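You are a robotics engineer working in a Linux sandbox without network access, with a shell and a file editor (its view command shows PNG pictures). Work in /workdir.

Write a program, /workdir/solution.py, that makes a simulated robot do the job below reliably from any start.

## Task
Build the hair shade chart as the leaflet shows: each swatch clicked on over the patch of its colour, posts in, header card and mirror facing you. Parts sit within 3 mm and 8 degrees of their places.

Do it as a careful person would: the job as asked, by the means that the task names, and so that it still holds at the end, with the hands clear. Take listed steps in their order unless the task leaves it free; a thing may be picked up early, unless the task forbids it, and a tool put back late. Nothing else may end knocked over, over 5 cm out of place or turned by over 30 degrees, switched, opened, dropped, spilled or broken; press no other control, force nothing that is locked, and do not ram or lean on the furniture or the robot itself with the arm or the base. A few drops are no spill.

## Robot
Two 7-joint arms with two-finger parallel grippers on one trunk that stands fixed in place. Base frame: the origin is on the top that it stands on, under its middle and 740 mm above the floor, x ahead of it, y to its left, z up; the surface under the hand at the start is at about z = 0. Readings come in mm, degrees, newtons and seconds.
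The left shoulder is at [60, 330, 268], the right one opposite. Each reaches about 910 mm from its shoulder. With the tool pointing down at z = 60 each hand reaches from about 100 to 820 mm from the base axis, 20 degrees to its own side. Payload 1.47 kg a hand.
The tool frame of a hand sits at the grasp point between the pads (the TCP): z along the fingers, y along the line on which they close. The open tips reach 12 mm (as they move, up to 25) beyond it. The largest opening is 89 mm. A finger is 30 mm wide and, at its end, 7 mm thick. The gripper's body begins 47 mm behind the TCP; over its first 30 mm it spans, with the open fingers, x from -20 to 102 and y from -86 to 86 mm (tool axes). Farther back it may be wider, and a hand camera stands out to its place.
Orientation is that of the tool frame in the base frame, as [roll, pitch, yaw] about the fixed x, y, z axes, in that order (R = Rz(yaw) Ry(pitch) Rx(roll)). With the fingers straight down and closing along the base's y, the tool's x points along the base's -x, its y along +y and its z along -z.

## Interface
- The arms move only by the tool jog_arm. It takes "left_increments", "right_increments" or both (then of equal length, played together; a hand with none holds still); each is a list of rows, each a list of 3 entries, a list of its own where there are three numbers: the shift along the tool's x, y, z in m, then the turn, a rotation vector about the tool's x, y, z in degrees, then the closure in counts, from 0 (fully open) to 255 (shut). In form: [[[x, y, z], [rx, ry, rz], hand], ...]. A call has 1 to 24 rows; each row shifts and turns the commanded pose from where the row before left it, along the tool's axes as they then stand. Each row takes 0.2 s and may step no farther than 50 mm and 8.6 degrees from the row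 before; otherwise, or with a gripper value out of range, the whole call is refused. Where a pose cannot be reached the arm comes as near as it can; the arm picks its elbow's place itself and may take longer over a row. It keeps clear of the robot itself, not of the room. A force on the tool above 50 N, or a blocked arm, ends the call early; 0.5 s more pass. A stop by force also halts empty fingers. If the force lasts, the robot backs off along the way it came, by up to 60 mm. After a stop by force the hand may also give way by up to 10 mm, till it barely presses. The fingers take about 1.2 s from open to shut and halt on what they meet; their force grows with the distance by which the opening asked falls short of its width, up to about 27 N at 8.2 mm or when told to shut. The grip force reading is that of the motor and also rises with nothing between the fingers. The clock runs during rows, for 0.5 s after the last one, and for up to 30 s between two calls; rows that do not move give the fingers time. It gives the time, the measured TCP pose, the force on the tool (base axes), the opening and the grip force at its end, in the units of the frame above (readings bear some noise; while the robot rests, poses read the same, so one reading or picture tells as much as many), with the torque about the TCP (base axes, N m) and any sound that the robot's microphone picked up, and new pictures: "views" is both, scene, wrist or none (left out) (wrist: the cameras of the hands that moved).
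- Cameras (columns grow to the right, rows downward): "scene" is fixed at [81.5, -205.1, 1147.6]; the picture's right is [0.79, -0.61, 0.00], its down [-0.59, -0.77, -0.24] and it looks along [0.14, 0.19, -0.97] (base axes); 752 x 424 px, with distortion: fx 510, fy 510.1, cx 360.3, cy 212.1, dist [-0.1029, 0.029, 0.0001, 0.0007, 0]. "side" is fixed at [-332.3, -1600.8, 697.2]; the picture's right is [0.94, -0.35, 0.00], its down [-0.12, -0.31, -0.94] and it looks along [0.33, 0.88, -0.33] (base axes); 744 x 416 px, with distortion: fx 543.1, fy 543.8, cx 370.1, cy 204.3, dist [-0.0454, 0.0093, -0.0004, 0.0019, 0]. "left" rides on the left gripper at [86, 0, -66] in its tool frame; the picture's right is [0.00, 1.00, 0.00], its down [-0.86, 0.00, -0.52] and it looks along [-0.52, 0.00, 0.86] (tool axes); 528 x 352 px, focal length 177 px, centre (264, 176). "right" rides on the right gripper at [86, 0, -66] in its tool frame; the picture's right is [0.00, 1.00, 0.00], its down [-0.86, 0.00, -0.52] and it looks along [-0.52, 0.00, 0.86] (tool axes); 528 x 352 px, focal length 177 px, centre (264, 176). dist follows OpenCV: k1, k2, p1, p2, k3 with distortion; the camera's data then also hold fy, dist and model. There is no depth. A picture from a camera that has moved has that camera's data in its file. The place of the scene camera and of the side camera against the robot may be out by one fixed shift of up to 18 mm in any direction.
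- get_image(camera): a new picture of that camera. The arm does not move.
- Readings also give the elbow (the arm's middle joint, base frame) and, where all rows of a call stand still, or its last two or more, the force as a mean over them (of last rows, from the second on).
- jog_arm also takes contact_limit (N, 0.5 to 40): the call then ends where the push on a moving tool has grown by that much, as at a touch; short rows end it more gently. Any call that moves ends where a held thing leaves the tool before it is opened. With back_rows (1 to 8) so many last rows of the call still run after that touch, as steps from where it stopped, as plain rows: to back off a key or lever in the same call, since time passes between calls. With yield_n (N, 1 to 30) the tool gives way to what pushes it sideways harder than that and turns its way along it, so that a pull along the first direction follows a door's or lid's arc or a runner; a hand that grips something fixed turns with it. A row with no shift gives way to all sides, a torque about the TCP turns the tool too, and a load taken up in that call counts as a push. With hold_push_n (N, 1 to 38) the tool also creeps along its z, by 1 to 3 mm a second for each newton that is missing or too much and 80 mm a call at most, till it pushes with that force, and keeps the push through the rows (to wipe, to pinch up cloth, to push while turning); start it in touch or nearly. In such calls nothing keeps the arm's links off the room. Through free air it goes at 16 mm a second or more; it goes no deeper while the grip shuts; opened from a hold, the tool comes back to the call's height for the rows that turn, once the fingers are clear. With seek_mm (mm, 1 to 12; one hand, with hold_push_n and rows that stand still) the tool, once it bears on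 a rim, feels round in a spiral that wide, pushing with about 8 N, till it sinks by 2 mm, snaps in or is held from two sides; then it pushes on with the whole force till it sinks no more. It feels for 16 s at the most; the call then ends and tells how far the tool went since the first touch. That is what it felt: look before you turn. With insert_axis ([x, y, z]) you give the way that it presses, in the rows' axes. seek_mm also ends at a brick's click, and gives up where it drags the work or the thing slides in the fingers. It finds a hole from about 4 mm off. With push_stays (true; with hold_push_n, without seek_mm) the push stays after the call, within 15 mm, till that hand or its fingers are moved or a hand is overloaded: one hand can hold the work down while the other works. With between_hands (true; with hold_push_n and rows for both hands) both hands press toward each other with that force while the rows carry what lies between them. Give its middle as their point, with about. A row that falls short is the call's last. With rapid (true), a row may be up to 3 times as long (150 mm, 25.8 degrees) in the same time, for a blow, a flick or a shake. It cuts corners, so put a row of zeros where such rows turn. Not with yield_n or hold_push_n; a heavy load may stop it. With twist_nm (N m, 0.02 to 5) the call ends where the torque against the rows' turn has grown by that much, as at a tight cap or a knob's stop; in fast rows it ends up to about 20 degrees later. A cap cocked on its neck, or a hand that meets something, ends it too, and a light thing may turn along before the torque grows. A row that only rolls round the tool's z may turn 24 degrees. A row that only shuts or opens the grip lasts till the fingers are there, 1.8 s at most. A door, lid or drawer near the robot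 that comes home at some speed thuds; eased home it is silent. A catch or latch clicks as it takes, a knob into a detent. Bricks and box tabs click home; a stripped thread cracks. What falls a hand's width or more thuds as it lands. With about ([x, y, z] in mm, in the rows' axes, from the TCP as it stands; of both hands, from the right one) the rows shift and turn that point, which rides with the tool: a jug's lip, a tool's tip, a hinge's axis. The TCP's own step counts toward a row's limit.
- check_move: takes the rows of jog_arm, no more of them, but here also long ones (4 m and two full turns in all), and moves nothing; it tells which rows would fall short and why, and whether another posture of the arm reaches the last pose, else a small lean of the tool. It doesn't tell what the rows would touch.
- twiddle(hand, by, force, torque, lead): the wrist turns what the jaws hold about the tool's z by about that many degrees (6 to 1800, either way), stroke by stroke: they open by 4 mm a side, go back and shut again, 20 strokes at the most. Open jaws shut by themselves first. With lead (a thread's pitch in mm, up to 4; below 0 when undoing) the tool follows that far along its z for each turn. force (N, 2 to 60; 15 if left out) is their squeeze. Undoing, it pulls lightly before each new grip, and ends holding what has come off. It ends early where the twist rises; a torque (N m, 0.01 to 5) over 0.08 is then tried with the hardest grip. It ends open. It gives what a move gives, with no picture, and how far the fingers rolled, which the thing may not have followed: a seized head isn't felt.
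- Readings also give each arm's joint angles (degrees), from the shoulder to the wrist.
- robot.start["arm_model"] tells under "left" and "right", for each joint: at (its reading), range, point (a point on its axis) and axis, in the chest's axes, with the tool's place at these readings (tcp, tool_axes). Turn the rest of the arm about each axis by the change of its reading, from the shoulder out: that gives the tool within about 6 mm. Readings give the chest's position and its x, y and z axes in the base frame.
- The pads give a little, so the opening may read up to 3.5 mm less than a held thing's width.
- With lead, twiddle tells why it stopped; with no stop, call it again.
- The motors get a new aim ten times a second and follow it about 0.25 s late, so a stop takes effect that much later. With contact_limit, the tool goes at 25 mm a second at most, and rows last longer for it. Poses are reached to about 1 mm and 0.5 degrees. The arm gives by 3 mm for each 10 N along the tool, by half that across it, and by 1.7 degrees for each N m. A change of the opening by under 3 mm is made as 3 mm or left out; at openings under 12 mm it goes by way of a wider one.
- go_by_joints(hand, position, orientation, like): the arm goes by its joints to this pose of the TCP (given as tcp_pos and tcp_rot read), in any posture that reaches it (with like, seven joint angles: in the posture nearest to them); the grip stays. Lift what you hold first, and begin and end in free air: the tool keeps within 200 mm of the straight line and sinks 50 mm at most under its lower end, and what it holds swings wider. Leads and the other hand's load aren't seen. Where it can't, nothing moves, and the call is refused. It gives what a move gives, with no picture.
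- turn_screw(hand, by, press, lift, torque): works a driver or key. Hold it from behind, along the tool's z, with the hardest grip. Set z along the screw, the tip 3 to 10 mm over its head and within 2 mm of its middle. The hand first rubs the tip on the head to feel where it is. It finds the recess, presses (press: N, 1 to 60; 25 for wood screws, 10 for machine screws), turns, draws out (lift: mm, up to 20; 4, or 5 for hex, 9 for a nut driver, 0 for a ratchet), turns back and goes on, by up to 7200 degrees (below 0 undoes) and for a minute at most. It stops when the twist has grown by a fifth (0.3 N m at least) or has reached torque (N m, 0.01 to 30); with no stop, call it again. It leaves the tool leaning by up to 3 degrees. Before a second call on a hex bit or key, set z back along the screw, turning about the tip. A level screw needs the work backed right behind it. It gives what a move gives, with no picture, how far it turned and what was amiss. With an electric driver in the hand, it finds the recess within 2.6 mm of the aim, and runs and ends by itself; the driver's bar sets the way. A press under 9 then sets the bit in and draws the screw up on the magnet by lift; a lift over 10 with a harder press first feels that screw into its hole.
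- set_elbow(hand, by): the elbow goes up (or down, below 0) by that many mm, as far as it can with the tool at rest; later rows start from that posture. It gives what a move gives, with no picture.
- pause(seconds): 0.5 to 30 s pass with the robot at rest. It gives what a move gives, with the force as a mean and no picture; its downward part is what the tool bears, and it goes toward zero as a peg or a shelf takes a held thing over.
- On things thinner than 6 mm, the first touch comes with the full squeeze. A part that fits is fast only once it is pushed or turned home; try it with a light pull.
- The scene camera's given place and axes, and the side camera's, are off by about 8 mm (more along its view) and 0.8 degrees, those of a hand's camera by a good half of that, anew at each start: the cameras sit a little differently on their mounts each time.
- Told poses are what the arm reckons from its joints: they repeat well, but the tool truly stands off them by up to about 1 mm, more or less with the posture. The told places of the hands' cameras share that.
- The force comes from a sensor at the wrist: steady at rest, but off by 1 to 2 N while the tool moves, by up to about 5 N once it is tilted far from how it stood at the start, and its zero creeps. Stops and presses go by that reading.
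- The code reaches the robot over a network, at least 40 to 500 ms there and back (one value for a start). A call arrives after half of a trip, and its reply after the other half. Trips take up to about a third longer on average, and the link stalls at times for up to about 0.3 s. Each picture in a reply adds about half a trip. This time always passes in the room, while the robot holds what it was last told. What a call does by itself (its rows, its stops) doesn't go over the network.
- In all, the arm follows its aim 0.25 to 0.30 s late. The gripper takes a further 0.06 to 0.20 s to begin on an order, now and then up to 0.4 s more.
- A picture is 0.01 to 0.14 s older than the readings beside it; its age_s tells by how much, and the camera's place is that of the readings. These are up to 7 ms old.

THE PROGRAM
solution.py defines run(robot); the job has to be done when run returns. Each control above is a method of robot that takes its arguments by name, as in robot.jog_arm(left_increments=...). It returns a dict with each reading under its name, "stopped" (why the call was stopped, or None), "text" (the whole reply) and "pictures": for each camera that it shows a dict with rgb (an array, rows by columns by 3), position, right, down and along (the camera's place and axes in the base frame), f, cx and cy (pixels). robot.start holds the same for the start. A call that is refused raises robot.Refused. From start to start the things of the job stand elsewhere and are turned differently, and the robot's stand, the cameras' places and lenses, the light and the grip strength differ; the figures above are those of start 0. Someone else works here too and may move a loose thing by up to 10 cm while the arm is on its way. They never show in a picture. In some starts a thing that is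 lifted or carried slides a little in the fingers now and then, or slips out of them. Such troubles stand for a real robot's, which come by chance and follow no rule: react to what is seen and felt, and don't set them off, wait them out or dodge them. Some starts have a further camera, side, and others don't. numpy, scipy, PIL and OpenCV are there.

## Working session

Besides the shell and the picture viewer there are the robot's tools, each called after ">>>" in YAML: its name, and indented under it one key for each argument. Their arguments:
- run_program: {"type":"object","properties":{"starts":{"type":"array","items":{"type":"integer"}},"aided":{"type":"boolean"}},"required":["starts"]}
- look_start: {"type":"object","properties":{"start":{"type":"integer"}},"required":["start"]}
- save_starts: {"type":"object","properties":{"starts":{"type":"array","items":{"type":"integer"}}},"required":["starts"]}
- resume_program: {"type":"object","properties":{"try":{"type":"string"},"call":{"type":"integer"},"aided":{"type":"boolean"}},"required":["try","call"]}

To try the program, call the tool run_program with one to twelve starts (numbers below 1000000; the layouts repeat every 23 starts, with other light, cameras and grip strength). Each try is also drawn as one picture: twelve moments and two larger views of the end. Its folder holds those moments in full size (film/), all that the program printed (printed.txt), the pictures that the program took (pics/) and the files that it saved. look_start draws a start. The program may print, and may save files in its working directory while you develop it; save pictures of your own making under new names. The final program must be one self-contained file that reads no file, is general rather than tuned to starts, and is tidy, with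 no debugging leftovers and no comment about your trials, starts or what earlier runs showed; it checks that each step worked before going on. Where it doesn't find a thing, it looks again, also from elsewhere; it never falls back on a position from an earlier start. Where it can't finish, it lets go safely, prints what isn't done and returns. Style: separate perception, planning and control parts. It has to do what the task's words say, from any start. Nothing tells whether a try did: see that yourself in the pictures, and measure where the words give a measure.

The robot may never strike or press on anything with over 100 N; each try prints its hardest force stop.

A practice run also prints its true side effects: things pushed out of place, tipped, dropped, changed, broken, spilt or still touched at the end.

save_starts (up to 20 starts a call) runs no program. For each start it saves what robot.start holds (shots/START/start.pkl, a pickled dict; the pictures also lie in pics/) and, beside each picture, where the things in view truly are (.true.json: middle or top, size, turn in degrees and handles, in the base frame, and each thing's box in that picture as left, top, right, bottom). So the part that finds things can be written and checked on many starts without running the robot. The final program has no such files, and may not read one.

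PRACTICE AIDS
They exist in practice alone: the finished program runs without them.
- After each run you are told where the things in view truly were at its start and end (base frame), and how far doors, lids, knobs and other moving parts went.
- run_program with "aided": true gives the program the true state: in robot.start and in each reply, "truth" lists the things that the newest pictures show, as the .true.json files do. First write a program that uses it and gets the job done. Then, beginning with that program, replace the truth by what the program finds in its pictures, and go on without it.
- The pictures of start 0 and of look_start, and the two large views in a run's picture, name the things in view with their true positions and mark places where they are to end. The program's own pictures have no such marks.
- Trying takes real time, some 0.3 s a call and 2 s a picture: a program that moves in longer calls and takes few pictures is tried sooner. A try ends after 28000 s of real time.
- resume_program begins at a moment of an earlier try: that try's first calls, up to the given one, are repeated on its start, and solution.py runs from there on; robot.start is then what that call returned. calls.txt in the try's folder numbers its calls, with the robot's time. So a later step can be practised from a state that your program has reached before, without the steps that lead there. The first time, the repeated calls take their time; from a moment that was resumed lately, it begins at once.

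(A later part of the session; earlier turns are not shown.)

```bash
cd /workdir && cat src/a_head.py src/b_shapes.py src/c_picture.py
```

```text
"""Assemble the hair shade chart with a two-armed robot.

The order is the leaflet's: back row of swatches, front row, the two posts, the
header card, the mirror.  The file has five parts: geometry, shapes, perception,
planning and control, with the job itself at the end.

Lengths are in mm and angles in degrees.  A pose is a 4 x 4 matrix.  The frames
of the board and of its parts have x to the right, y to the back and z up, with
the origin on the underside.
"""
from contextlib import suppress
from copy import copy
from dataclasses import dataclass, replace
from operator import itemgetter

import cv2
import numpy as np
from scipy.optimize import linear_sum_assignment
from scipy.sparse.csgraph import dijkstra
from scipy.spatial import ConvexHull
from scipy.spatial.distance import cdist
from scipy.spatial.transform import Rotation

# =============================================================================
# Geometry
# =============================================================================


def shift(x=0.0, y=0.0, z=0.0):
    pose = np.eye(4)
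    pose[:3, 3] = x, y, z
    return pose


def twist(step):
    """The pose for a shift (first three) and a rotation vector (last three)."""
    pose = shift(*step[:3])
    pose[:3, :3] = cv2.Rodrigues(np.radians(np.array(step[3:], float)))[0]
    return pose


def untwist(pose):
    return np.r_[pose[:3, 3], Rotation.from_matrix(pose[:3, :3]).as_rotvec(degrees=True)]


def turn(x=0.0, y=0.0, z=0.0):
    return twist([0, 0, 0, x, y, z])


def flat(x, y, yaw):
    return twist([x, y, 0, 0, 0, yaw])


def inverse(pose):
    back = np.eye(4)
    back[:3, :3] = pose[:3, :3].T
    back[:3, 3] = -pose[:3, :3].T @ pose[:3, 3]
    return back


def carry(pose, points):
    return np.asarray(points, float) @ pose[:3, :3].T + pose[:3, 3]


def heading(pose):
    return np.degrees(np.arctan2(pose[1, 0], pose[0, 0]))


def apart(first, second):
    """Distance and angle between two poses."""
    step = untwist(inverse(first) @ second)
    return np.linalg.norm(step[:3]), np.linalg.norm(step[3:])


def alike(first, second, distance, angle):
    return bool(np.less(apart(first, second), (distance, angle)).all())


def unit(vectors):
    return vectors / (np.linalg.norm(vectors, axis=-1, keepdims=True) + 1e-12)


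def grid(*axes):
    """All combinations of the axes' values, one in each row."""
    return np.stack(np.meshgrid(*axes, indexing='ij'), -1).reshape(-1, len(axes)).astype(float)


def circle(radius, count):
    angles = np.linspace(0, 2 * np.pi, count, endpoint=False)
    return radius * np.c_[np.cos(angles), np.sin(angles)]


def block(xs, ys, zs):
    """Corners of a box; a single number stands for a size about zero."""
    return grid(*[(-side / 2, side / 2) if np.isscalar(side) else side for side in (xs, ys, zs)])


class Piece:
    """A convex body.

    Its edges show in a picture as 'outline' (against the background only), as
    'creases' (wherever they face the camera), as 'top' (those of the upper
    face), as 'bottom' (those of the lower face, from below) or not at all (None).
    """

    def __init__(self, corners, shows='outline'):
        self.corners, self.shows = np.asarray(corners, float), shows
        self.low, self.high = self.corners.min(0), self.corners.max(0)
        hull = ConvexHull(self.corners)
        self.planes = hull.equations[np.unique(hull.equations.round(5) + 0.0, axis=0, return_index=True)[1]]
        self.edges = []
        for face, neighbours in enumerate(hull.neighbors):
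            for opposite, other in enumerate(neighbours):
                normals = hull.equations[[face, other], :3]
                if face < other and normals[0] @ normals[1] < 0.9999:
                    self.edges.append((self.corners[np.delete(hull.simplices[face], opposite)], normals))

    def entry(self, origin, rays):
        """How far along each ray it enters the piece; infinite for a miss."""
        slope = rays @ self.planes[:, :3].T
        reach = -(self.planes[:, :3] @ origin + self.planes[:, 3]) / np.where(slope == 0, 1e-12, slope)
        enters = np.where(slope < 0, reach, 0).max(-1)
        leaves = np.where(slope >= 0, reach, np.inf).min(-1)
        return np.where(enters < leaves, enters, np.inf)

    def gap(self, points):
        """The distance of points from the piece: exact for a box, else a lower bound."""
        by_faces = (points @ self.planes[:, :3].T + self.planes[:, 3]).max(-1)
        by_box = np.linalg.norm(points - points.clip(self.low, self.high), axis=-1)
        return np.where(by_faces > 0, np.maximum(by_faces, by_box), by_faces)


class Solid:
    """A rigid shape made of convex pieces, with sample points in its body and along its edges."""

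    def __init__(self, *pieces, spacing=2.0):
        self.pieces = pieces
        self.corners = np.concatenate([piece.corners for piece in pieces])
        self.low, self.high = self.corners.min(0), self.corners.max(0)
        self.middle = (self.low + self.high) / 2
        self.radius = np.linalg.norm(self.corners - self.middle, axis=1).max()
        inside = grid(*np.linspace(self.low, self.high, 11)[1:-1].T)
        self.body, samples = inside[self.gap(inside) < 0], []
        for piece in pieces:
            for (start, end), normals in piece.edges if piece.shows else ():
                length = np.linalg.norm(end - start)
                if piece.shows == 'bottom':
                    normals = normals[normals[:, 2] < -0.99].repeat(2, 0)
                if length < 2 or not len(normals) or (piece.shows == 'top' and normals[:, 2].max() < 0.99):
                    continue
                count = max(1, int(length / spacing) - 1)
                for share in np.arange(1, count + 1) / (count + 1):
                    samples.append(np.r_[start + share * (end - start), (end - start) / length,
                                         normals.ravel(), piece.shows == 'outline'])
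        self.samples = np.array(samples).reshape(-1, 13)

    def entry(self, origin, rays):
        return np.min([piece.entry(origin, rays) for piece in self.pieces], 0)

    def gap(self, points):
        return np.min([piece.gap(points) for piece in self.pieces], 0)

    def seen_edges(self, eye):
        """Points and directions of the edges that show from a place in the solid's frame."""
        points, along = self.samples[:, :3], self.samples[:, 3:6]
        first, second, outline = self.samples[:, 6:9], self.samples[:, 9:12], self.samples[:, 12] > 0
        sight = unit(eye - points)
        front = np.stack([(first * sight).sum(1), (second * sight).sum(1)])
        shown = (front.max(0) > 0.05) & (~outline | (front.min(0) < 0))
        points, along, outline = points[shown], along[shown], outline[shown]
        beside = points + np.where(outline, 1.0, 0.2)[:, None] * unit(first + second)[shown]
        depth = self.entry(eye, beside - eye)
        free = np.where(outline, np.isinf(depth), depth > 0.995)
        return points[free], along[free]


# =============================================================================
# Shapes
# =============================================================================

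BOARD_TOP = 18.0
SOCKET_FLOOR = 6.0
PEG_HEIGHT = 8.0
PEGS = [(x, y) for y in (38, -54) for x in (-100, -46, 8, 62)]  # back row first, left to right
PATCHES = [(x, y - 30) for x, y in PEGS]
POST_SOCKETS = [(-112, 100), (112, 100)]
MIRROR_SOCKET = (113.3, -27)
POST_HEIGHT = 104.0
GROOVE_FLOOR = 35.5
CARD_SEAT = shift(0, POST_SOCKETS[0][1], SOCKET_FLOOR + GROOVE_FLOOR)  # on the board
CARD_SLOT = shift(z=4)  # in the rack
DISC = shift(0, 9.7, 67) @ turn(x=-28)  # the mirror's disc in the mirror's frame


def mark(centre, width, depth, level):
    """A rectangle drawn on a level face."""
    return Piece(block(width, depth, (level - 1, level + 0.05)) + [*centre, 0], 'top')


def hair():
    sections = ((-13, 8, 4), (-30, 11.5, 6), (-43, 10, 5), (-58, 5.5, 3))
    return Piece([(x * wide, y, 8 + z * high) for y, wide, high in sections for x, z in circle(1, 8)], None)


def disc():
    return Piece(carry(DISC, [(x, y, z) for y in (-3, 3) for x, z in circle(29, 36)]))


SWATCH = Solid(Piece(block(26, 26, (0, 18)), 'creases'), mark((0, 0), 21.6, 21.6, 18),
               Piece(block(26, (-62, -13), (0, 3)), 'top'), hair(),
               Piece(block(26, (-62, -13), (0, 1)), 'bottom'), Piece(block(8.4, 14.4, (-0.05, 1)), 'bottom'))
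FOOT = Piece(block(29.6, 29.6, (0, 12)), 'creases')
POST = Solid(FOOT, Piece(block(20, (-8, -3), (10, POST_HEIGHT))),
             Piece(block(20, (3, 8), (10, POST_HEIGHT))), Piece(block(6, 7, (10, POST_HEIGHT)), None))
MIRROR = Solid(FOOT, Piece(block(14, 9, (10, 45))), disc())
CARD = Solid(Piece(block(216, 5, (0, 85)), 'creases'), spacing=4)
RACK = Solid(Piece(block(232, 28, (0, 16))), Piece(block(276, 24, (0, 2))), spacing=4)
LEAFLET = Solid(Piece([(x, y, z) for x in (-210, 210) for y, z in ((0, 5.5), (150, 265), (3, 0), (153, 262))]),
                Piece([(x, y, z) for x in (-210, 210) for y, z in ((10, 0), (150, 250), (193, 0))], None), spacing=8)
SLAB, EARS = Piece(block(276, 250, (0, BOARD_TOP)), 'top'), Piece(block(320, 24, (0, 3)), None)
BOARD = Solid(SLAB, EARS, *[mark(patch, 42, 22, BOARD_TOP) for patch in PATCHES],
              *[mark(socket, 33, 33, BOARD_TOP) for socket in POST_SOCKETS + [MIRROR_SOCKET]],
              *[Piece(block(8, 14, (BOARD_TOP, BOARD_TOP + PEG_HEIGHT)) + [*peg, 0], None) for peg in PEGS],
              spacing=4)
PART_COUNTS = {SWATCH: len(PEGS), POST: len(POST_SOCKETS), MIRROR: 1}

# The right arm stretched upright, from its foot: link, two ends and radius of each capsule.
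ARM_CAPSULES = (
    (0, (0, 0, 0), (0, 0, 0), 64), (0, (-70, 0, 20), (-70, 0, 20), 25), (0, (0, 0, 50), (0, 0, 210), 50),
    (1, (0, -5, 268), (0, -5, 268), 52),
    (2, (0, 72, 268), (0, 60, 340), 50), (2, (0, 35, 380), (0, 0, 430), 50),
    (3, (15, 0, 470), (52, 30, 561), 52),
    (4, (52, -15, 561), (52, -60, 561), 55), (4, (0, -55, 630), (-25, 0, 700), 46),
    (5, (-25, 0, 750), (-25, -50, 850), 42), (5, (-25, -50, 903), (-25, -50, 903), 42),
    (6, (-25, 10, 903), (-105, 0, 900), 45), (6, (-101, 0, 945), (-101, 0, 980), 42))
# Spheres (x, y, z, radius) about an arm's foot that the robot keeps its hands away from.
ARM_BASE = [(13, 0, z, 64) for z in (0, 35, 52, 69, 86)] + [(10, 0, z, 55) for z in (110, 140, 170, 200)]
# The camera mast between the arms: foot, bracket, pole and head.
MAST_CAPSULES = (((0, 0, 15), (0, 0, 15), 48), ((-110, 0, 85), (25, 0, 80), 33),
                 ((-20, 0, 120), (-165, 0, 700), 30), ((-140, 0, 760), (-150, 0, 880), 80))


def beads(start, end, radius):
    """Spheres (x, y, z, radius) that fill a capsule."""
    count = int(np.ceil(np.linalg.norm(np.subtract(end, start)) / max(radius, 6))) + 1
    return np.c_[np.linspace(start, end, count), np.full(count, radius)]


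def finger_tip(opening):
    """How far the fingers reach beyond the TCP."""
    return np.interp(opening, (0, 16, 26, 37, 54, 72, 89), (24.5, 25.5, 25.4, 24.7, 22.5, 18.4, 12.7))


def hand_spheres(opening):
    """Spheres (x, y, z, radius) that fill the hand, in the tool frame."""
    tip, half, knuckle = finger_tip(opening), opening / 2, 52 + 0.26 * opening
    side = [beads((-15, y, tip - 1), (15, y, tip - 1), 1) for y in (half + 1, half + 6)]
    side += [beads((x, half + 3.5, tip - 6), (x, half + 3.5, tip - 14), 3.5) for x in (-12.5, 0, 12.5)]
    side += [beads((x, half + 5.5, tip - 22), (x, half + 5.5, tip - 44), 5.5) for x in (-10.5, 10.5)]
    side += [beads((0, half + 14, tip - 46), (0, knuckle, tip - 77), 12),
             beads((0, knuckle - 6, tip - 90), (0, 40, -100), 12),
             np.array([(0, 30, -69, 24), (0, 22, -105, 32)])]
    side = np.concatenate(side)
    middle = [(0, 0, -69, 24), (0, 0, -140, 44), (-42, 0, -99, 26), (93, 0, -78, 26), (72, 0, -100, 16), (50, 0, -118, 16)]
    return np.concatenate([side, side * [1, -1, 1, 1], middle])


def hand_pieces(opening):
    """Corners of the convex pieces of the hand that its own camera sees, in the tool frame."""
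    tip, half, knuckle = finger_tip(opening), opening / 2, 52 + 0.26 * opening
    side = [block(32, (half, half + 7), (tip - 17, tip)), block(32, (half, half + 12), (tip - 50, tip - 17)),
            np.r_[block(28, (half + 2, half + 24), (tip - 50, tip - 38)), block(28, (14, knuckle + 14), (-70, -58))]]
    return side + [corners * [1, -1, 1] for corners in side] + [block(50, 112, (-80, -45))]


# =============================================================================
# Perception
# =============================================================================

LOOK_AXES = np.array([(1 / 3, 1, 0), (1 / 3, -1, -1), (1 / 3, 0, 1)], np.float32)


def look_of(rgb):
    """Lightness and two tints (red and blue against green), all as logarithms."""
    return np.log(np.asarray(rgb, np.float32) + 8) @ LOOK_AXES


def blur(image, width):
    """A wide Gaussian blur, done on a smaller copy."""
    small = cv2.resize(image, None, fx=0.25, fy=0.25, interpolation=cv2.INTER_AREA)
    return cv2.resize(cv2.GaussianBlur(small, (0, 0), width / 4), image.shape[1::-1])


def grow(mask, pixels):
    """A mask made wider, or narrower for a negative number."""
    kernel = cv2.getStructuringElement(cv2.MORPH_ELLIPSE, (2 * abs(pixels) + 1,) * 2)
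    return (cv2.dilate if pixels > 0 else cv2.erode)(mask.astype(np.uint8), kernel) > 0


def blocked(eye, rays, spheres):
    """Which of the unit rays from an eye meet one of the spheres that lie around it."""
    spheres = spheres[np.linalg.norm(spheres[:, :3] - eye, axis=1) > spheres[:, 3]]
    offsets = spheres[:, :3] - eye
    return (rays @ offsets.T > np.sqrt((offsets ** 2).sum(1) - spheres[:, 3] ** 2)).any(-1)


class Picture:
    """A picture with its camera, and with the parts of the robot that were in its way."""

    def __init__(self, shot, side, spheres, hand, error):
        self.side, self.spheres, self.hand = side, spheres, hand
        self.lens = np.array([(shot['f'], 0, shot['cx'] - 0.5), (0, shot.get('fy', shot['f']), shot['cy'] - 0.5),
                              (0, 0, 1)])
        self.rgb = np.asarray(shot['rgb'], np.float32)
        if 'dist' in shot:
            self.rgb = cv2.undistort(self.rgb, self.lens, np.array(shot['dist'], float))
        self.size = np.array(self.rgb.shape[1::-1])
        self.look = look_of(cv2.GaussianBlur(self.rgb, (0, 0), 0.7))
        self.told = shift(*shot['position'])
        self.told[:3, :3] = Rotation.from_matrix(np.c_[shot['right'], shot['down'], shot['along']]).as_matrix()
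        self.mount(error)

    def mount(self, error):
        """Correct the told place of the camera, and mask the robot."""
        self.pose = self.told @ error
        coarse = blocked(self.eye, unit(self.rays(4)), self.spheres).astype(np.uint8)
        self.hidden = grow(cv2.resize(coarse, tuple(self.size)), 4) | grow(self.cover(self.hand), 2)
        self.tell_table()

    @property
    def eye(self):
        return self.pose[:3, 3]

    def rays(self, stride):
        """The lines of sight of every so many pixels, in the base frame."""
        columns, rows = [np.arange((stride - 1) / 2, size, stride) for size in self.size]
        pixels = np.dstack([*np.meshgrid(columns, rows), np.ones((len(rows), len(columns)))])
        return pixels @ (self.pose[:3, :3] @ np.linalg.inv(self.lens)).T

    def ground(self, stride):
        """Where those lines meet the table's plane."""
        rays = self.rays(stride)
        return self.eye[:2] - self.eye[2] * rays[..., :2] / np.minimum(rays[..., 2:], -1e-3)

    def pixels(self, seen):
        """Pixels of points that are given in the camera's frame."""
        return seen @ self.lens[:2].T / np.maximum(seen[..., 2:], 1.0)

    def project(self, points):
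        return self.pixels(carry(inverse(self.pose), points))

    def sample(self, image, pixels, outside=0.0, method=cv2.INTER_LINEAR):
        """Values of an image at an array (rows, columns, 2) of pixels."""
        return cv2.remap(image, pixels.astype(np.float32), None, method, borderValue=[outside] * 3)

    def shows(self, pixels, cover=False):
        """Which pixels lie inside the picture, hidden neither by the robot nor by a mask."""
        inside = ((pixels > 3) & (pixels < self.size - 4)).all(-1)
        column, row = np.moveaxis(pixels.clip(0, self.size - 1).round().astype(int), -1, 0)
        return inside & ~(self.hidden | cover)[row, column]

    def cover(self, pieces):
        """The mask of convex pieces that are given by their corners."""
        mask = np.zeros(self.rgb.shape[:2], np.uint8)
        for corners in pieces:
            seen = carry(inverse(self.pose), corners)
            front, behind = seen[seen[:, 2] > 10], seen[seen[:, 2] <= 10]
            if len(front):
                cuts = [near + (front - near) * (10 - near[2]) / (front[:, 2:] - near[2]) for near in behind]
                outline = cv2.convexHull((self.pixels(np.concatenate([front, *cuts])) * 8).astype(np.int32))
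                cv2.fillConvexPoly(mask, outline, 1, shift=3)
        return mask > 0

    def silhouette(self, solid, pose):
        return self.cover([carry(pose, piece.corners) for piece in solid.pieces])

    def stand_out(self, bare, region, below, above):
        """Give each pixel a number from 0 (like a surface, of which some bare pixels are known) to 1 (something else).

        The surface's look is followed through shade and glare over a region.  A
        pixel's look may fall below it or rise above it by so much.
        """
        usual = np.median(self.look[bare], 0)
        for _ in range(3):
            weight = bare.astype(np.float32)
            off = self.look - (blur(self.look * weight[..., None], 16) + 0.05 * usual) / (blur(weight, 16)[..., None] + 0.05)
            distance = np.linalg.norm(off / np.where(off > 0, above, below), axis=-1).astype(np.float32)
            bare = grow(cv2.GaussianBlur(distance, (0, 0), 1.5) < 1.0, -1) & region
        return (distance - 1.1).clip(0, 1)

    def tell_table(self):
        """Find the table, the least red of the large surfaces, and how foreign to it each pixel is."""
        smooth = cv2.GaussianBlur(self.look, (0, 0), 2)
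        lit = ~self.hidden & grow(smooth[..., 0] > np.median(smooth[..., 0][~self.hidden]) - 0.9, -3)
        bare = grow(lit & (smooth[..., 1] < np.percentile(smooth[..., 1][lit], 3) + 0.04), -1)
        bare = bare if bare.any() else lit
        self.table = np.median(smooth[bare], 0)
        self.foreign = self.stand_out(bare, ~self.hidden, (0.6, 0.09, 0.08), (0.25, 0.045, 0.08))

    def likeness(self, colour):
        """How much each pixel looks like a colour that is given against the table's, from 0 to 1."""
        tolerance = np.array([0.7, 0.1, 0.1]) + np.multiply([0, 0.3, 0.3], np.linalg.norm(colour[1:]))
        return np.exp(-(((self.look - self.table - colour) / tolerance) ** 2).sum(-1)).astype(np.float32)

    def unexplained(self, things):
        """How foreign each pixel is to the table, or to the board's top, and where the known things account for that."""
        pieces = [(thing, piece, carry(thing.pose, piece.corners)) for thing in things for piece in thing.solid.pieces]
        covered = grow(self.cover([corners for _, _, corners in pieces]), 2)
        top = self.cover([carry(thing.pose, SLAB.corners[1::2]) for thing, piece, _ in pieces if piece is SLAB])
        marked = self.cover([corners for _, piece, corners in pieces if piece not in (SLAB, EARS)])
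        region = grow(top, -2) & ~grow(marked, 2) & ~self.hidden
        if region.sum() < 200:
            return self.foreign, covered
        bare = region & (np.abs(self.look - np.median(self.look[region], 0)) < (0.4, 0.06, 0.06)).all(-1)
        on_board = self.stand_out(bare, region, (0.6, 0.02, 0.06), (0.2, 0.06, 0.025))
        return np.where(grow(top, -2), on_board, self.foreign), covered & ~region

    def table_points(self):
        """Places on the largest stretches of bare table."""
        bare = grow((self.foreign < 0.2) & ~self.hidden, -4)
        count, labels, stats, _ = cv2.connectedComponentsWithStats(bare.astype(np.uint8))
        areas = stats[:, cv2.CC_STAT_AREA] * (np.arange(count) > 0)
        ground = self.ground(1)[(areas > max(1500, 0.2 * areas.max()))[labels]]
        return ground[np.linalg.norm(ground - self.eye[:2], axis=1) < 1.6 * self.eye[2]]
```

```bash
cd /workdir && cat src/c_search.py src/d_world.py 
```

```text
# ---- fitting a solid's edges ------------------------------------------------

def find_edges(picture, seen, along, reach):
    """For edge points in a camera's frame: their normals, how far along these an edge lies, and its strength."""
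    pixels = picture.pixels(seen)
    tangents = unit(picture.pixels(seen + 0.5 * along) - pixels)
    normals = tangents[:, ::-1] * [-1, 1]
    steps = np.arange(-reach - 1, reach + 1.01, 0.25)
    across = pixels[:, None] + steps[:, None] * normals[:, None]
    profiles = sum(picture.sample(picture.rgb, across + aside * tangents[:, None], method=cv2.INTER_CUBIC)
                   for aside in (-0.8, 0, 0.8)) / 3
    slopes, steps = np.linalg.norm(profiles[:, 6:] - profiles[:, :-6], axis=2), steps[4:-4]
    before, middle, after = slopes[:, :-2], slopes[:, 1:-1], slopes[:, 2:]
    peaks = np.where((middle > before) & (middle >= after), middle, 0)
    best = np.arange(len(seen)), (np.sqrt(peaks) * np.exp(-0.7 * (steps / reach) ** 2)).argmax(1)
    between = (before - after)[best] / np.minimum((before - 2 * middle + after)[best], -1e-6)
    return normals, steps[best[1]] + between.clip(-1, 1) / 8, peaks[best]


def edge_errors(solid, picture, cover, placing, numbers, free, reach):
    """For the edges that show: how they move with the free numbers, how far off they are, and how strong."""
    pose = placing(numbers, picture)
    points, along = solid.seen_edges(inverse(pose)[:3, 3])
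    shown = picture.shows(picture.pixels(carry(pose, points)), cover)
    if not shown.any():
        return np.zeros((0, len(free))), [], []
    points, seen = points[shown], carry(pose, points[shown])
    normals, miss, strength = find_edges(picture, seen, along[shown] @ pose[:3, :3].T, reach)
    nudged = [carry(placing(numbers + 0.01 * nudge, picture), points) for nudge in np.eye(len(numbers))[free]]
    return ((picture.pixels(np.array(nudged)) - picture.pixels(seen)) * normals).sum(-1).T / 0.01, miss, strength


def fit_edges(solid, pictures, placing, spread, reaches, others=(), restarts=0):
    """Fit some numbers so that a solid's edges lie on those in the pictures.

    placing(numbers, picture) is the solid's pose in the picture's camera frame,
    spread tells how far each number may be from zero, and reaches how many pixels
    away edges are sought in each round.  Edges under the other things are left
    out.  Gives the numbers and the share of the edges that were met.
    """
    spread, chance = np.asarray(spread, float), np.random.default_rng(0)
    free = np.flatnonzero(spread)
    stiffness = spread[free] ** -2.0
    covers = [grow(picture.cover([carry(thing.pose, piece.corners) for thing in others for piece in thing.solid.pieces]), 3)
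              for picture in pictures]

    def settle(numbers):
        for reach in reaches:
            errors = [edge_errors(solid, picture, cover, placing, numbers, free, reach) for picture, cover in zip(pictures, covers)]
            if sum(len(miss) for _, miss, _ in errors) < 12:
                return numbers, 0.0
            effect, miss, strength = map(np.concatenate, zip(*errors))
            step, clear = np.zeros(len(free)), strength > 9
            for _ in range(6):
                weights = clear / (1 + ((miss - effect @ step) / max(0.4, reach / 4)) ** 2)
                step = np.linalg.solve(effect.T @ (effect * weights[:, None]) + np.diag(stiffness),
                                       effect.T @ (weights * miss) - stiffness * numbers[free])
            numbers[free] += step
        return numbers, (clear & (np.abs(miss - effect @ step) < 0.8)).mean()

    best = settle(np.zeros(len(spread)))
    for _ in range(restarts):
        if best[1] < 0.88:
            best = max(best, settle(chance.normal(best[0] * chance.uniform(0.5, 1), spread)), key=lambda fit: fit[1])
    return best


SLIDING = (8, 8, 0, 0, 0, 8)  # how a thing on a level face may be off: x, y, z and turns about them
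ROUGH, FINE = (5, 4, 3, 2, 1.5, 1.5), (2.5, 2, 1.5, 1.5)


def refine(solid, pose, pictures, spread=SLIDING, reaches=ROUGH, frame=None, others=(), restarts=0):
    """A better pose, moved within a frame (else about the solid's middle), and the share of edges met."""
    frame = shift(*carry(pose, solid.middle)) if frame is None else frame
    within = inverse(frame) @ pose
    numbers, met = fit_edges(solid, pictures, lambda numbers, picture: inverse(picture.pose) @ frame @ twist(numbers) @ within,
                             spread, reaches, others, restarts)
    return frame @ twist(numbers) @ within, met


# ---- searching the table ----------------------------------------------------

class Area:
    """The table, or the part of it around a place, with what the pictures say about the space above it.

    Lines of sight that meet a known thing or miss the table say nothing.
    """

    def __init__(self, world, pictures, known, cell, around=None, colour=None):
        low, high = (world.outline.min(0), world.outline.max(0)) if around is None else (around[:2] - 220, around[:2] + 220)
        self.cell, self.layers = cell, {}
        self.places = np.dstack(np.meshgrid(*[np.arange(start, end, cell) for start, end in zip(low, high)]))
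        self.views = []
        for picture in pictures:
            ground = picture.ground(4)
            useful = (world.inside(ground) > 8) & (np.linalg.norm(ground - picture.eye[:2], axis=-1) < 2 * picture.eye[2])
            useful = cv2.resize(useful.astype(np.uint8), tuple(picture.size)) > 0
            foreign, covered = picture.unexplained(known) if colour is None else (picture.likeness(colour), False)
            foreign = cv2.GaussianBlur(foreign, (0, 0), 0.8)
            useful &= ~picture.hidden & ~(covered & (foreign > 0.1))
            self.views.append((picture, np.dstack([foreign, useful]).astype(np.float32)))

    def at(self, points):
        """For an array of points: how foreign the pictures look on average, and in the picture where they look least so."""
        total, count, least = np.zeros((3, *points.shape[:2]), np.float32)
        least += 2
        for picture, image in self.views:
            foreign, useful = np.moveaxis(picture.sample(image, picture.project(points)), -1, 0)
            useful = useful > 0.9
            total, count = total + foreign * useful, count + useful
            least = np.where(useful, np.minimum(least, foreign), least)
        return (total + 0.03) / (count + 0.1), np.where(count > 0, least, 0.3)

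    def layer(self, height):
        if height not in self.layers:
            self.layers[height] = self.at(np.dstack([self.places, np.full(self.places.shape[:2], height)]))
        return self.layers[height]

    def search(self, solid, heights, yaws, count, rest=np.eye(4)):
        """The likeliest poses of a solid that rests on the table: filled inside, bare around."""
        half = int((solid.radius + 6 * self.cell) / self.cell)
        patch = grid(*[np.arange(-half, half + 1) * self.cell] * 2)[:, ::-1]
        rest = shift(*-carry(rest, solid.middle)[:2]) @ rest
        scores = np.zeros((len(yaws), *self.places.shape[:2]), np.float32)
        for height in heights:
            mean, least = self.layer(height)
            gaps = solid.gap(carry(inverse(rest), np.c_[patch, np.full(len(patch), height)]))
            gaps = gaps.reshape(2 * half + 1, -1).astype(np.float32) / self.cell
            for score, yaw in zip(scores, yaws):
                turned = cv2.warpAffine(gaps, cv2.getRotationMatrix2D((half, half), -yaw, 1), gaps.shape, borderValue=99)
                inside, around = (turned < 0.2).astype(np.float32), ((turned > 1) & (turned < 4)).astype(np.float32)
                score += cv2.filter2D(mean, -1, inside / inside.sum(), borderType=cv2.BORDER_CONSTANT) / len(heights)
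                score -= cv2.filter2D(least, -1, around / around.sum(), borderType=cv2.BORDER_REPLICATE) / len(heights)
        found = []
        for _ in range(count):
            turn_index, row, column = np.unravel_index(scores.argmax(), scores.shape)
            found.append((scores[turn_index, row, column], flat(*self.places[row, column], yaws[turn_index]) @ rest))
            scores[:, np.linalg.norm(self.places - self.places[row, column], axis=-1) < max(22, solid.radius / 2)] = -1
        return found


@dataclass(eq=False)
class Thing:
    name: str
    solid: Solid
    pose: np.ndarray
    colour: np.ndarray = None
    seen: np.ndarray = None  # the pose in which a search last found it
    fitted: bool = False  # whether it sits in its place on the board
    clicked: bool = False  # whether it was heard to snap on

    @property
    def corners(self):
        return carry(self.pose, self.solid.corners)

    @property
    def fallen(self):
        """Whether it does anything but stand upright on the table."""
        return self.pose[2, 2] < 0.9999 or abs(self.pose[2, 3]) > 1

    def gap(self, points):
        return self.solid.gap(carry(inverse(self.pose), points))

    def hides(self, eye, points):
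        """Which points lie behind the thing."""
        return self.solid.entry(carry(inverse(self.pose), eye), (points - eye) @ self.pose[:3, :3]) < 0.95


class World:
    """What is known of the table and of the things on it."""

    TALLEST = 290.0  # nothing on the table reaches higher

    def __init__(self):
        self.things, self.board, self.leaflet, self.rack = [], None, None, None
        self.floor = self.TALLEST  # the arms keep above this until the things are found
        self.outline = np.zeros((0, 2))
        self.table_sides = self.walls = None

    def besides(self, *things):
        return [thing for thing in self.things if thing not in things]

    @property
    def large(self):
        return [thing for thing in self.things if thing.solid.high[2] > 40 and thing.solid.radius > 70]

    def hides(self, eye, points):
        """Which points lie behind a large thing."""
        return np.any([thing.hides(eye, points) for thing in self.large] + [np.zeros(len(points))], 0)

    def before(self, part, pictures):
        """The things, other than the board, that hide some of a part."""
        return [thing for thing in self.besides(part, self.board)
                if any(thing.hides(picture.eye, part.corners).any() for picture in pictures)]

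    def occupied(self, points):
        """Which points lie inside the table or inside a thing."""
        return np.min([points[:, 2], *[thing.gap(points) for thing in self.things]], 0) < -1.5

    def missed_in(self, pictures):
        """The loose parts in whose places a picture shows bare table."""
        def gone(part, picture):
            inner = grow(picture.silhouette(part.solid, part.pose), -1) & ~picture.hidden
            return inner.sum() > 60 and picture.foreign[inner].mean() < 0.3

        return [part for part in self.things
                if part.solid in PART_COUNTS and not part.fitted and any(gone(part, picture) for picture in pictures)]

    def widen(self, picture):
        """Add the bare table that a picture shows.  Walls may stand anywhere beyond it, except behind the robot."""
        points = np.r_[self.outline, picture.table_points(), block((-30, 150), 700, (0,))[:, :2]]
        self.outline = cv2.approxPolyDP(cv2.convexHull(points.astype(np.float32)), 4, True)[:, 0].astype(float)
        self.table_sides = ConvexHull(self.outline).equations
        self.walls = ConvexHull(np.r_[self.outline, [(-450, -560), (-450, 560)]]).equations

    def inside(self, places):
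        """How far places lie inside the table's edge."""
        return -(places[..., :2] @ self.table_sides[:, :2].T + self.table_sides[:, 2]).max(-1)

    def room(self, places, level, part):
        """The free distance around places, to the table's edge and to all but a part that rises above a level."""
        points = np.c_[places[:, :2], np.full(len(places), level + 6)]
        return np.min([self.inside(points)] + [piece.gap(carry(inverse(thing.pose), points))
                                               for thing in self.besides(part) for piece in thing.solid.pieces
                                               if carry(thing.pose, piece.corners)[:, 2].max() > level + 2], 0)

    def gap(self, points, ignore=(), table=True):
        """The free distance around points; far things are left out."""
        gaps = -(points[:, :2] @ self.walls[:, :2].T + self.walls[:, 2]).max(1)
        if table:
            gaps = np.minimum(gaps, points[:, 2] - self.floor)
        low = np.flatnonzero(points[:, 2] < self.TALLEST + 90)
        for thing in self.things:
            if thing not in ignore:
                local = carry(inverse(thing.pose), points[low])
                near = ((local > thing.solid.low - 90) & (local < thing.solid.high + 90)).all(1)
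                if near.any():
                    gaps[low[near]] = np.minimum(gaps[low[near]], thing.solid.gap(local[near]))
        return gaps
```

```bash
cd /workdir && cat src/d_xfind.py src/e_planning.py
```

```text
# ---- finding the things ------------------------------------------------------

# For each kind of part: its name, the heights at which it is sought, and the turns that leave its outline much the same.
KINDS = {SWATCH: ('swatch', (8,), (0, 180)), POST: ('post', (30, 60, 90), (0, 45, 90, 135)),
         MIRROR: ('mirror', (6, 55, 70, 85), (0, 180))}
# How a part may come to lie, each time with its length along y.
LYING = {SWATCH: (np.eye(4), turn(y=90), turn(y=-90), turn(x=13) @ turn(y=180)),
         POST: (turn(x=94), turn(x=93) @ turn(z=90)),
         MIRROR: (turn(x=-83), turn(z=180) @ turn(x=118))}
# Patches of spots that have a part's colour; those of a swatch are its label and its hair.
PAINTED = {SWATCH: (grid(np.linspace(-9, 9, 7), (-9, -6, 6, 9), [18]), grid((-4, 0, 4), np.linspace(-44, -22, 6), [12])),
           POST: (grid([0], (-4, 4), range(10, 100, 10)),),
           MIRROR: (grid((-3, 3), [0], range(6, 40, 6)),)}
# What shows of a part that is in its place, and the share of those edges that has to be met.
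SEATED = {SWATCH: (SWATCH, 0.45), POST: (Solid(*POST.pieces[1:]), 0.47), MIRROR: (Solid(*MIRROR.pieces[1:]), 0.45),
          CARD: (CARD, 0.77)}
PATCH_SPOTS = grid((-18, -15, 15, 18), np.linspace(-8, 8, 5), [BOARD_TOP])
SCRIPT_SPOTS = grid(range(-58, 59, 2), [-2.5], range(51, 68, 2))  # where the card has its red script
MARGIN_SPOTS = grid([*range(-97, -76, 2), *range(77, 98, 2)], [-2.5], range(51, 68, 2))


def best_turn(solid, pose, pictures, turns, *settings, **options):
    """Refine a pose from several turns about the solid's middle; gives the best pose and its share of edges met."""
    middle = shift(*carry(pose, solid.middle))
    return max((refine(solid, middle @ turn(z=yaw) @ inverse(middle) @ pose, pictures, *settings, **options) for yaw in turns),
               key=lambda fit: fit[1])


def calibrate(board, pictures):
    """The mounting error of one hand's camera, the board's pose as it sees it, and the share of edges met."""
    numbers, met = fit_edges(BOARD, pictures, lambda numbers, picture:
                             inverse(picture.told @ twist(numbers[:6])) @ board @ flat(*numbers[6:]),
                             (4, 4, 4, 0.5, 0.5, 0.5, 8, 8, 3), (8, 6, *ROUGH))
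    return twist(numbers[:6]), board @ flat(*numbers[6:]), met


def find_board(world, pictures):
    """The board's rough pose; None if it does not show."""
    pose = Area(world, pictures, [], 8).search(BOARD, [10], range(0, 180, 5), 1)[0][1]
    own = max(([picture for picture in pictures if picture.side == side] for side in ('left', 'right')), key=len)
    poses = [refine(BOARD, pose @ turn(z=yaw), pictures, reaches=(8, 6, 4, 3))[0] for yaw in (0, 180)]
    _, pose, met = max((calibrate(pose, own) for pose in poses), key=lambda fit: fit[2])
    return pose if met > 0.7 else None


def find_large(world, pictures, solid):
    """The pose of the leaflet or of the rack; None if it does not show."""
    heights = (20, 100) if solid is LEAFLET else (8,)
    pose = Area(world, pictures, world.things, 6).search(solid, heights, range(0, 360, 5), 1)[0][1]
    pose, met = best_turn(solid, pose, pictures, (0, 180), (20, 20, 0, 0, 0, 8), (10, 8, 6, *ROUGH), others=world.things)
    return pose if met > 0.5 else None


def print_evidence(card, pictures):
    """Above zero if the face of the card that is at the front in a pose shows print, below if it is blank.

    The script is darker and redder than the margins beside it.
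    """
    contrasts = []
    for picture in pictures:
        patches = [picture.project(carry(card, spots)) for spots in (SCRIPT_SPOTS, MARGIN_SPOTS)]
        facing = unit(carry(inverse(card), picture.eye) - CARD.middle)[1] < -0.25
        if facing and all(picture.shows(pixels).mean() > 0.45 for pixels in patches):
            script, margins = (picture.sample(picture.look, pixels[picture.shows(pixels)][None])[0] for pixels in patches)
            contrasts.append((script.mean(0) - np.median(margins, 0)) @ (-1, 2, 0))
    return np.median(contrasts) - 0.16 if contrasts else 0.0


def face_up(card, pictures):
    """The card's pose or its twin, turned about the upright, whichever has the print in front; None if neither face shows."""
    evidence = print_evidence(card, pictures) - print_evidence(card @ turn(z=180), pictures)
    return card @ turn(z=180 * (evidence < 0)) if abs(evidence) > 0.05 else None


def find_racked_card(world, pictures):
    """The pose of the card if it stands or leans in its rack; else None."""
    slot = world.rack.pose @ CARD_SLOT
    pose, met = max((refine(CARD, slot @ shift(y=aside) @ turn(x=lean), pictures, (4, 2, 0, 4, 0, 1), frame=slot)
                     for aside, lean in grid((-2, 2), (-6, -3, 0, 3, 6))), key=itemgetter(1))
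    return face_up(pose, pictures) if met > 0.5 else None


def find_dropped_card(world, pictures):
    """The pose of the card if it stands in the posts' grooves, tipped or not, or leans on the posts; else None."""
    seat, chance = world.board.pose @ CARD_SEAT, np.random.default_rng(0)
    floor = world.board.pose @ shift(*CARD_SEAT[:2, 3], BOARD_TOP)
    guesses = [seat] + [floor @ resting(CARD, turn(y=tip)) for tip in (-23, -15, -7, 7, 15, 23)]
    guesses += [floor @ shift(y=side * 13) @ resting(CARD, turn(x=side * lean)) for side, lean in grid((-1, 1), (0, 12, 25))]

    def fitted(guess):
        return refine(CARD, guess, pictures, (8, 5, 8, 6, 6, 4), (8, 6, *ROUGH[1:]), seat @ shift(*CARD.middle))

    fits = [fitted(guess @ shift(along)) for guess in guesses for along in (-10, 0, 10)]
    for _ in range(20):
        fits.append(fitted(max(fits, key=itemgetter(1))[0] @ twist(chance.normal(0, (5, 3, 5, 3, 3, 1)))))
    pose, met = max(fits, key=itemgetter(1))
    posts = [thing for thing in world.things if thing.solid is POST]
    if refine(CARD, seat, pictures, (2, 2, 2, 1, 1, 2), ROUGH[1:], seat, posts)[1] > max(met - 0.15, 0.6):
        pose = seat
    return pose if met > 0.55 and print_evidence(pose, pictures) > 0 else None


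def find_parts(world, pictures):
    """The loose parts that stand upright on the table."""
    area, candidates, found = Area(world, pictures, world.things, 3), [], []
    for solid, count in PART_COUNTS.items():
        name, heights, turns = KINDS[solid]
        for score, pose in area.search(solid, heights, range(0, 45 if solid is POST else 360, 15), count + 3):
            pose, met = best_turn(solid, pose, pictures, turns, (6, 6, 0, 0, 0, 15), ROUGH[2:], others=world.things)
            candidates.append((score + 2 * met, Thing(name, solid, pose)))
    for merit, part in sorted(candidates, key=itemgetter(0), reverse=True):
        free = all((other.gap(carry(part.pose, part.solid.body)) < 1).mean() < 0.05 for other in found + world.things)
        if merit > 1.75 and free and sum(other.solid is part.solid for other in found) < PART_COUNTS[part.solid]:
            found.append(part)
    return found


def find_clutter(world, pictures):
    """Boxes, a little taller than a post, around whatever else stands on the table."""
    area = Area(world, pictures, world.things, 4)
    mean, least = area.layer(10)
    count, labels = cv2.connectedComponents(grow(grow((mean > 0.6) & (least > 0.4), -3), 3).astype(np.uint8))
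    outlines = [cv2.convexHull(area.places[labels == label].astype(np.float32))[:, 0] for label in range(1, count)]
    return [Thing('clutter', Solid(Piece([(x, y, z) for x, y in outline for z in (0, POST_HEIGHT + 2)], None)), np.eye(4))
            for outline in outlines]


def colour_at(points, pictures):
    """The usual look of a patch of points, against that of the table."""
    looks = []
    for picture in sorted(pictures, key=lambda picture: np.linalg.norm(picture.eye - points[0])):
        pixels = picture.project(points)
        if picture.shows(pixels).all():
            looks.append(np.median(picture.sample(picture.look, pixels[None])[0], 0) - picture.table)
    return np.median(looks[:7], 0) if looks else np.zeros(3)


def colour_of(solid, pose, pictures):
    return np.mean([colour_at(carry(pose, spots), pictures) for spots in PAINTED[solid]], 0)


def pair_colours(first, second):
    """For each of the first colours, the number of its match among the second."""
    first, second = [(colours - np.mean(colours, 0)) / np.std(colours, 0) * [0.6, 1, 1] for colours in (first, second)]
    return linear_sum_assignment(cdist(first, second, 'sqeuclidean'))[1]


def resting(solid, tilt):
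    """The pose of a tilted solid that touches the table, with its middle over the origin."""
    return shift(*-carry(tilt, solid.middle)[:2], -carry(tilt, solid.corners)[:, 2].min()) @ tilt


def guess_poses(solid, area, tinted):
    """Poses in which a part may stand or lie, on the table, on the board or on other parts."""
    _, heights, turns = KINDS[solid]
    lying, poses = [resting(solid, tilt) for tilt in LYING[solid]], []
    for where, level in ((area, 0), (area, BOARD_TOP), (tinted, BOARD_TOP), (tinted, BOARD_TOP + 14)):
        for _, pose in where.search(solid, [level + 11], range(0, 360, 10), 3, shift(z=level) @ lying[0]):
            poses += [pose @ inverse(lying[0]) @ turn(z=yaw) @ rest for rest in lying for yaw in (0, 180)]
        for _, pose in where.search(solid, np.add(heights, level), range(0, 360, 15), 1, shift(z=level)):
            poses += [pose @ turn(z=yaw) for yaw in turns]
    return poses


def find_stray(world, pictures, part, around):
    """The likeliest pose of a part that was moved or has fallen, and the share of its edges met."""
    solid, chance = part.solid, np.random.default_rng(len(pictures))
    area, tinted = Area(world, pictures, world.things, 3, around), Area(world, pictures, [], 3, around, part.colour)
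    middle = shift(*solid.middle)

    def judged(guess):
        pose, met = refine(solid, guess, pictures, (6, 6, 5, 8, 8, 12), ROUGH[1:], others=world.large)
        points = carry(pose, solid.body)
        filled = area.at(points[None])[0].mean()
        paint = tinted.at(carry(pose, np.concatenate(PAINTED[solid]))[None])[0].mean()
        paint = paint if pose[2, 2] > -0.8 else 0.3 - paint  # upside down, the colour is hidden
        return 2 * met + filled + 0.5 * paint - 3 * world.occupied(points).mean(), pose, met

    def improved(fit, tries):
        for _ in range(tries):
            nudge = middle @ twist(chance.normal(0, (4, 4, 4, 12, 12, 12))) @ inverse(middle)
            fit = max(fit, judged(fit[1] @ nudge), key=itemgetter(0))
        return fit

    fits = [judged(guess) for guess in [part.pose, part.seen, *guess_poses(solid, area, tinted)] if guess is not None]
    for kept, tries in ((10, 4), (5, 8), (2, 20)):
        fits = [improved(fit, tries) for fit in sorted(fits, key=itemgetter(0))[-kept:]]
    _, pose, met = max(fits, key=itemgetter(0))
    if pose[2, 2] > 0.996 and abs(pose[2, 3]) < 3:
        pose = refine(solid, flat(*pose[:2, 3], heading(pose)), pictures, reaches=FINE, others=world.large)[0]
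    return pose, met


def sameness(thing, before, now):
    """How well the fine detail on a thing agrees in two pictures of a fixed camera; 1 if too little of it shows."""
    region = before.silhouette(thing.solid, thing.pose) & ~grow(before.hidden | now.hidden, 12)
    details = [(picture.look - cv2.GaussianBlur(picture.look, (0, 0), 3))[region, 0].clip(-0.1, 0.1) for picture in (before, now)]
    return np.corrcoef(details)[0, 1] if region.sum() > 1000 else 1.0


def register(world, picture, *held):
    """Correct the place of a picture's camera by the board in it; gives the correction."""
    board = world.board.pose
    seen, _ = refine(BOARD, board, [picture], (1.5, 1.5, 0.3, 0.1, 0.1, 0.3), ROUGH[2:], board, [*world.besides(world.board), *held])
    correction = board @ inverse(seen)
    picture.pose = correction @ picture.pose
    return correction


def fit_in_hand(solid, pose, tool, pictures):
    """The pose of a held part and the share of edges met.  Only two cameras can tell how it has slid."""
    pads = tool @ shift(z=15)
    if len(pictures) == 1:
        return refine(solid, pose, pictures, (1, 0.5, 0.1, 0.1, 0.1, 0.5), ROUGH[2:], pads)
    spread = (4, 1, 4, 5, 5, 4) if solid is MIRROR else (4, 0.5, 4, 0.5, 5, 1)  # a round rim can roll between the pads
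    return refine(solid, pose, pictures, spread, ROUGH, pads, restarts=25)


def sits(world, part, pictures):
    """Whether registered pictures show a part where it was put.  One alone cannot tell its height."""
    (showing, needed), spread = SEATED[part.solid], (2, 2, 2 if len(pictures) > 1 else 0.2, 1, 1, 2)
    pose, met = refine(showing, part.pose, pictures, spread, ROUGH[1:], part.pose, world.before(part, pictures))
    reversed_card = part.solid is CARD and print_evidence(pose, pictures) < print_evidence(pose @ turn(z=180), pictures)
    return met > needed and alike(pose, part.pose, 5, 8) and not reversed_card


# =============================================================================
# Planning
# =============================================================================

CAMERA_MOUNT = shift(86, 0, -66) @ turn(y=-31.1) @ turn(z=90)  # the hand's camera in the tool frame
DOWN = turn(y=180)  # fingers down, closing along y
GAZE = turn(y=-18) @ DOWN @ turn(z=90)  # a camera that has what lies below it clear of the fingers
OPEN = 88.8
ELBOWS = (0, -35, 35, -70, 70)  # angles of the third joint that are tried
FOLDS = ((-45, 0, 125, 0, 100), (-15, 0, 105, 0, 90), (-40, 0, 90, 0, 100))  # joints 2 to 6 of an arm held high
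MAST = np.concatenate([beads(*capsule) for capsule in MAST_CAPSULES])


@dataclass(eq=False)
class Viewpoint:
    arm: 'Arm'
    posture: np.ndarray
    camera: np.ndarray


class Arm:
    """The joints and the body of one arm.  Postures are given as rows of seven angles."""

    def __init__(self, side, start):
        model = start['arm_model'][side]
        chest = shift(*start['chest position'])
        chest[:3, :3] = np.array(start['chest axes']).T
        self.side, self.rest, self.limits = side, np.array(model['at']), np.array(model['range'])
        self.points, self.axes = carry(chest, model['point']), unit(np.array(model['axis']) @ chest[:3, :3].T)
        self.tcp = shift(*model['tcp'])
        self.tcp[:3, :3] = Rotation.from_matrix(np.array(model['tool_axes']).T).as_matrix()
        self.tcp = chest @ self.tcp
        self.spins = np.zeros((7, 4, 4))
        for spin, point, axis in zip(self.spins, self.points, self.axes):
            spin[:3, :3] = np.cross(np.eye(3), axis)
            spin[:3, 3] = np.cross(point, axis)
        self.foot, self.sense = self.points[0] * [1, 1, 0], np.sign(self.axes[0, 2])
        upright = self.frames(np.zeros((1, 7)))[0]
        spheres, links = [], []
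        for link, *capsule in ARM_CAPSULES:
            for *centre, radius in beads(*capsule):
                spheres.append([*carry(inverse(upright[link]), self.foot + np.multiply(centre, [1, self.sense, 1])), radius])
                links.append(link)
        self.spheres, self.links = np.array(spheres), np.array(links)
        self.posture, self.opening, self.load = self.rest, OPEN, None  # kept up to date by the control

    def frames(self, postures):
        """How each link has moved from the posture of the arm's model."""
        angles = np.radians(postures - self.rest)[..., None, None]
        steps = np.eye(4) + np.sin(angles) * self.spins + (1 - np.cos(angles)) * (self.spins @ self.spins)
        frames = [np.broadcast_to(np.eye(4), steps[:, 0].shape)]
        for joint in range(7):
            frames.append(frames[-1] @ steps[:, joint])
        return np.stack(frames, 1)

    def tool(self, postures):
        return self.frames(postures)[:, -1] @ self.tcp

    def body(self, postures, opening, load=None):
        """Centres, radii and link numbers of the spheres of the arm, the hand and its load (link 8)."""
        hand = hand_spheres(opening)
        load = np.zeros((0, 4)) if load is None else load
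        carried = np.r_[hand, load]
        centres = np.r_[self.spheres[:, :3], carry(self.tcp, carried[:, :3])]
        links = np.r_[self.links, np.full(len(hand), 7), np.full(len(load), 8)]
        frames = self.frames(postures)
        moved = [centres[links == link] @ frames[:, min(link, 7), :3, :3].swapaxes(1, 2) + frames[:, min(link, 7), None, :3, 3]
                 for link in range(9)]
        return np.concatenate(moved, 1), np.r_[self.spheres[:, 3], carried[:, 3]], links

    def spheres_now(self, first, last):
        """The larger spheres (x, y, z, radius) of some links of the arm as it stands."""
        centres, radii, links = self.body(self.posture[None], self.opening, self.load)
        return np.c_[centres[0], radii][(links >= first) & (links <= last) & ((radii > 5) | (links == 8))]

    def seeds(self, poses, elbow):
        """Postures with the elbow up from which to search for these tool poses."""
        wrist = poses[:, :3, 3] - 250 * poses[:, :3, 2] - self.foot
        postures = np.tile([0.0, 0, 0, 110, 0, 70, 0], (len(poses), 1))
        postures[:, 0], postures[:, 2] = self.sense * np.degrees(np.arctan2(wrist[:, 1], wrist[:, 0])) - 0.7 * elbow, elbow
        across = np.einsum('nij,ni->nj', self.tool(postures)[:, :3, :3], poses[:, :3, 0])
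        roll = np.sign(self.axes[6] @ self.tcp[:3, 2])
        postures[:, 6] = roll * np.degrees(np.arctan2(across[:, 1], across[:, 0]))
        return postures

    def solve(self, poses, seeds):
        """Postures for tool poses with the third joint as in the seeds, and which of them are good."""
        postures, errors = np.array(seeds, float), np.full(len(poses), np.inf)
        for _ in range(30):
            busy = np.flatnonzero(errors > 0.1)
            if not len(busy):
                break
            frames = self.frames(postures[busy])
            tool, goal = frames[:, -1] @ self.tcp, poses[busy]
            axes = (frames[:, :7, :3, :3] @ self.axes[:, :, None])[..., 0]
            points = (frames[:, :7, :3, :3] @ self.points[:, :, None])[..., 0] + frames[:, :7, :3, 3]
            effect = np.concatenate([np.cross(axes, tool[:, None, :3, 3] - points), 250 * axes], -1)
            effect[:, 2] = 0
            miss = np.c_[goal[:, :3, 3] - tool[:, :3, 3], 125 * np.cross(tool[:, :3, :3], goal[:, :3, :3], axis=1).sum(2)]
            errors[busy] = np.linalg.norm((goal - tool)[:, :3] * [100, 100, 100, 1], axis=(1, 2))
            step = np.degrees(effect @ np.linalg.solve(effect.swapaxes(1, 2) @ effect + 100 * np.eye(6), miss[..., None]))[..., 0]
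            postures[busy] += step * 25 / np.maximum(np.abs(step).max(1, keepdims=True), 25)
        postures[:, 6] = (postures[:, 6] + 180) % 360 - 180
        return postures, (errors < 1) & (self.slack(postures) > 10)

    def slack(self, postures):
        """How many degrees the nearest joint limit is away."""
        return np.minimum(postures - self.limits[:, 0], self.limits[:, 1] - postures).min(-1)
```

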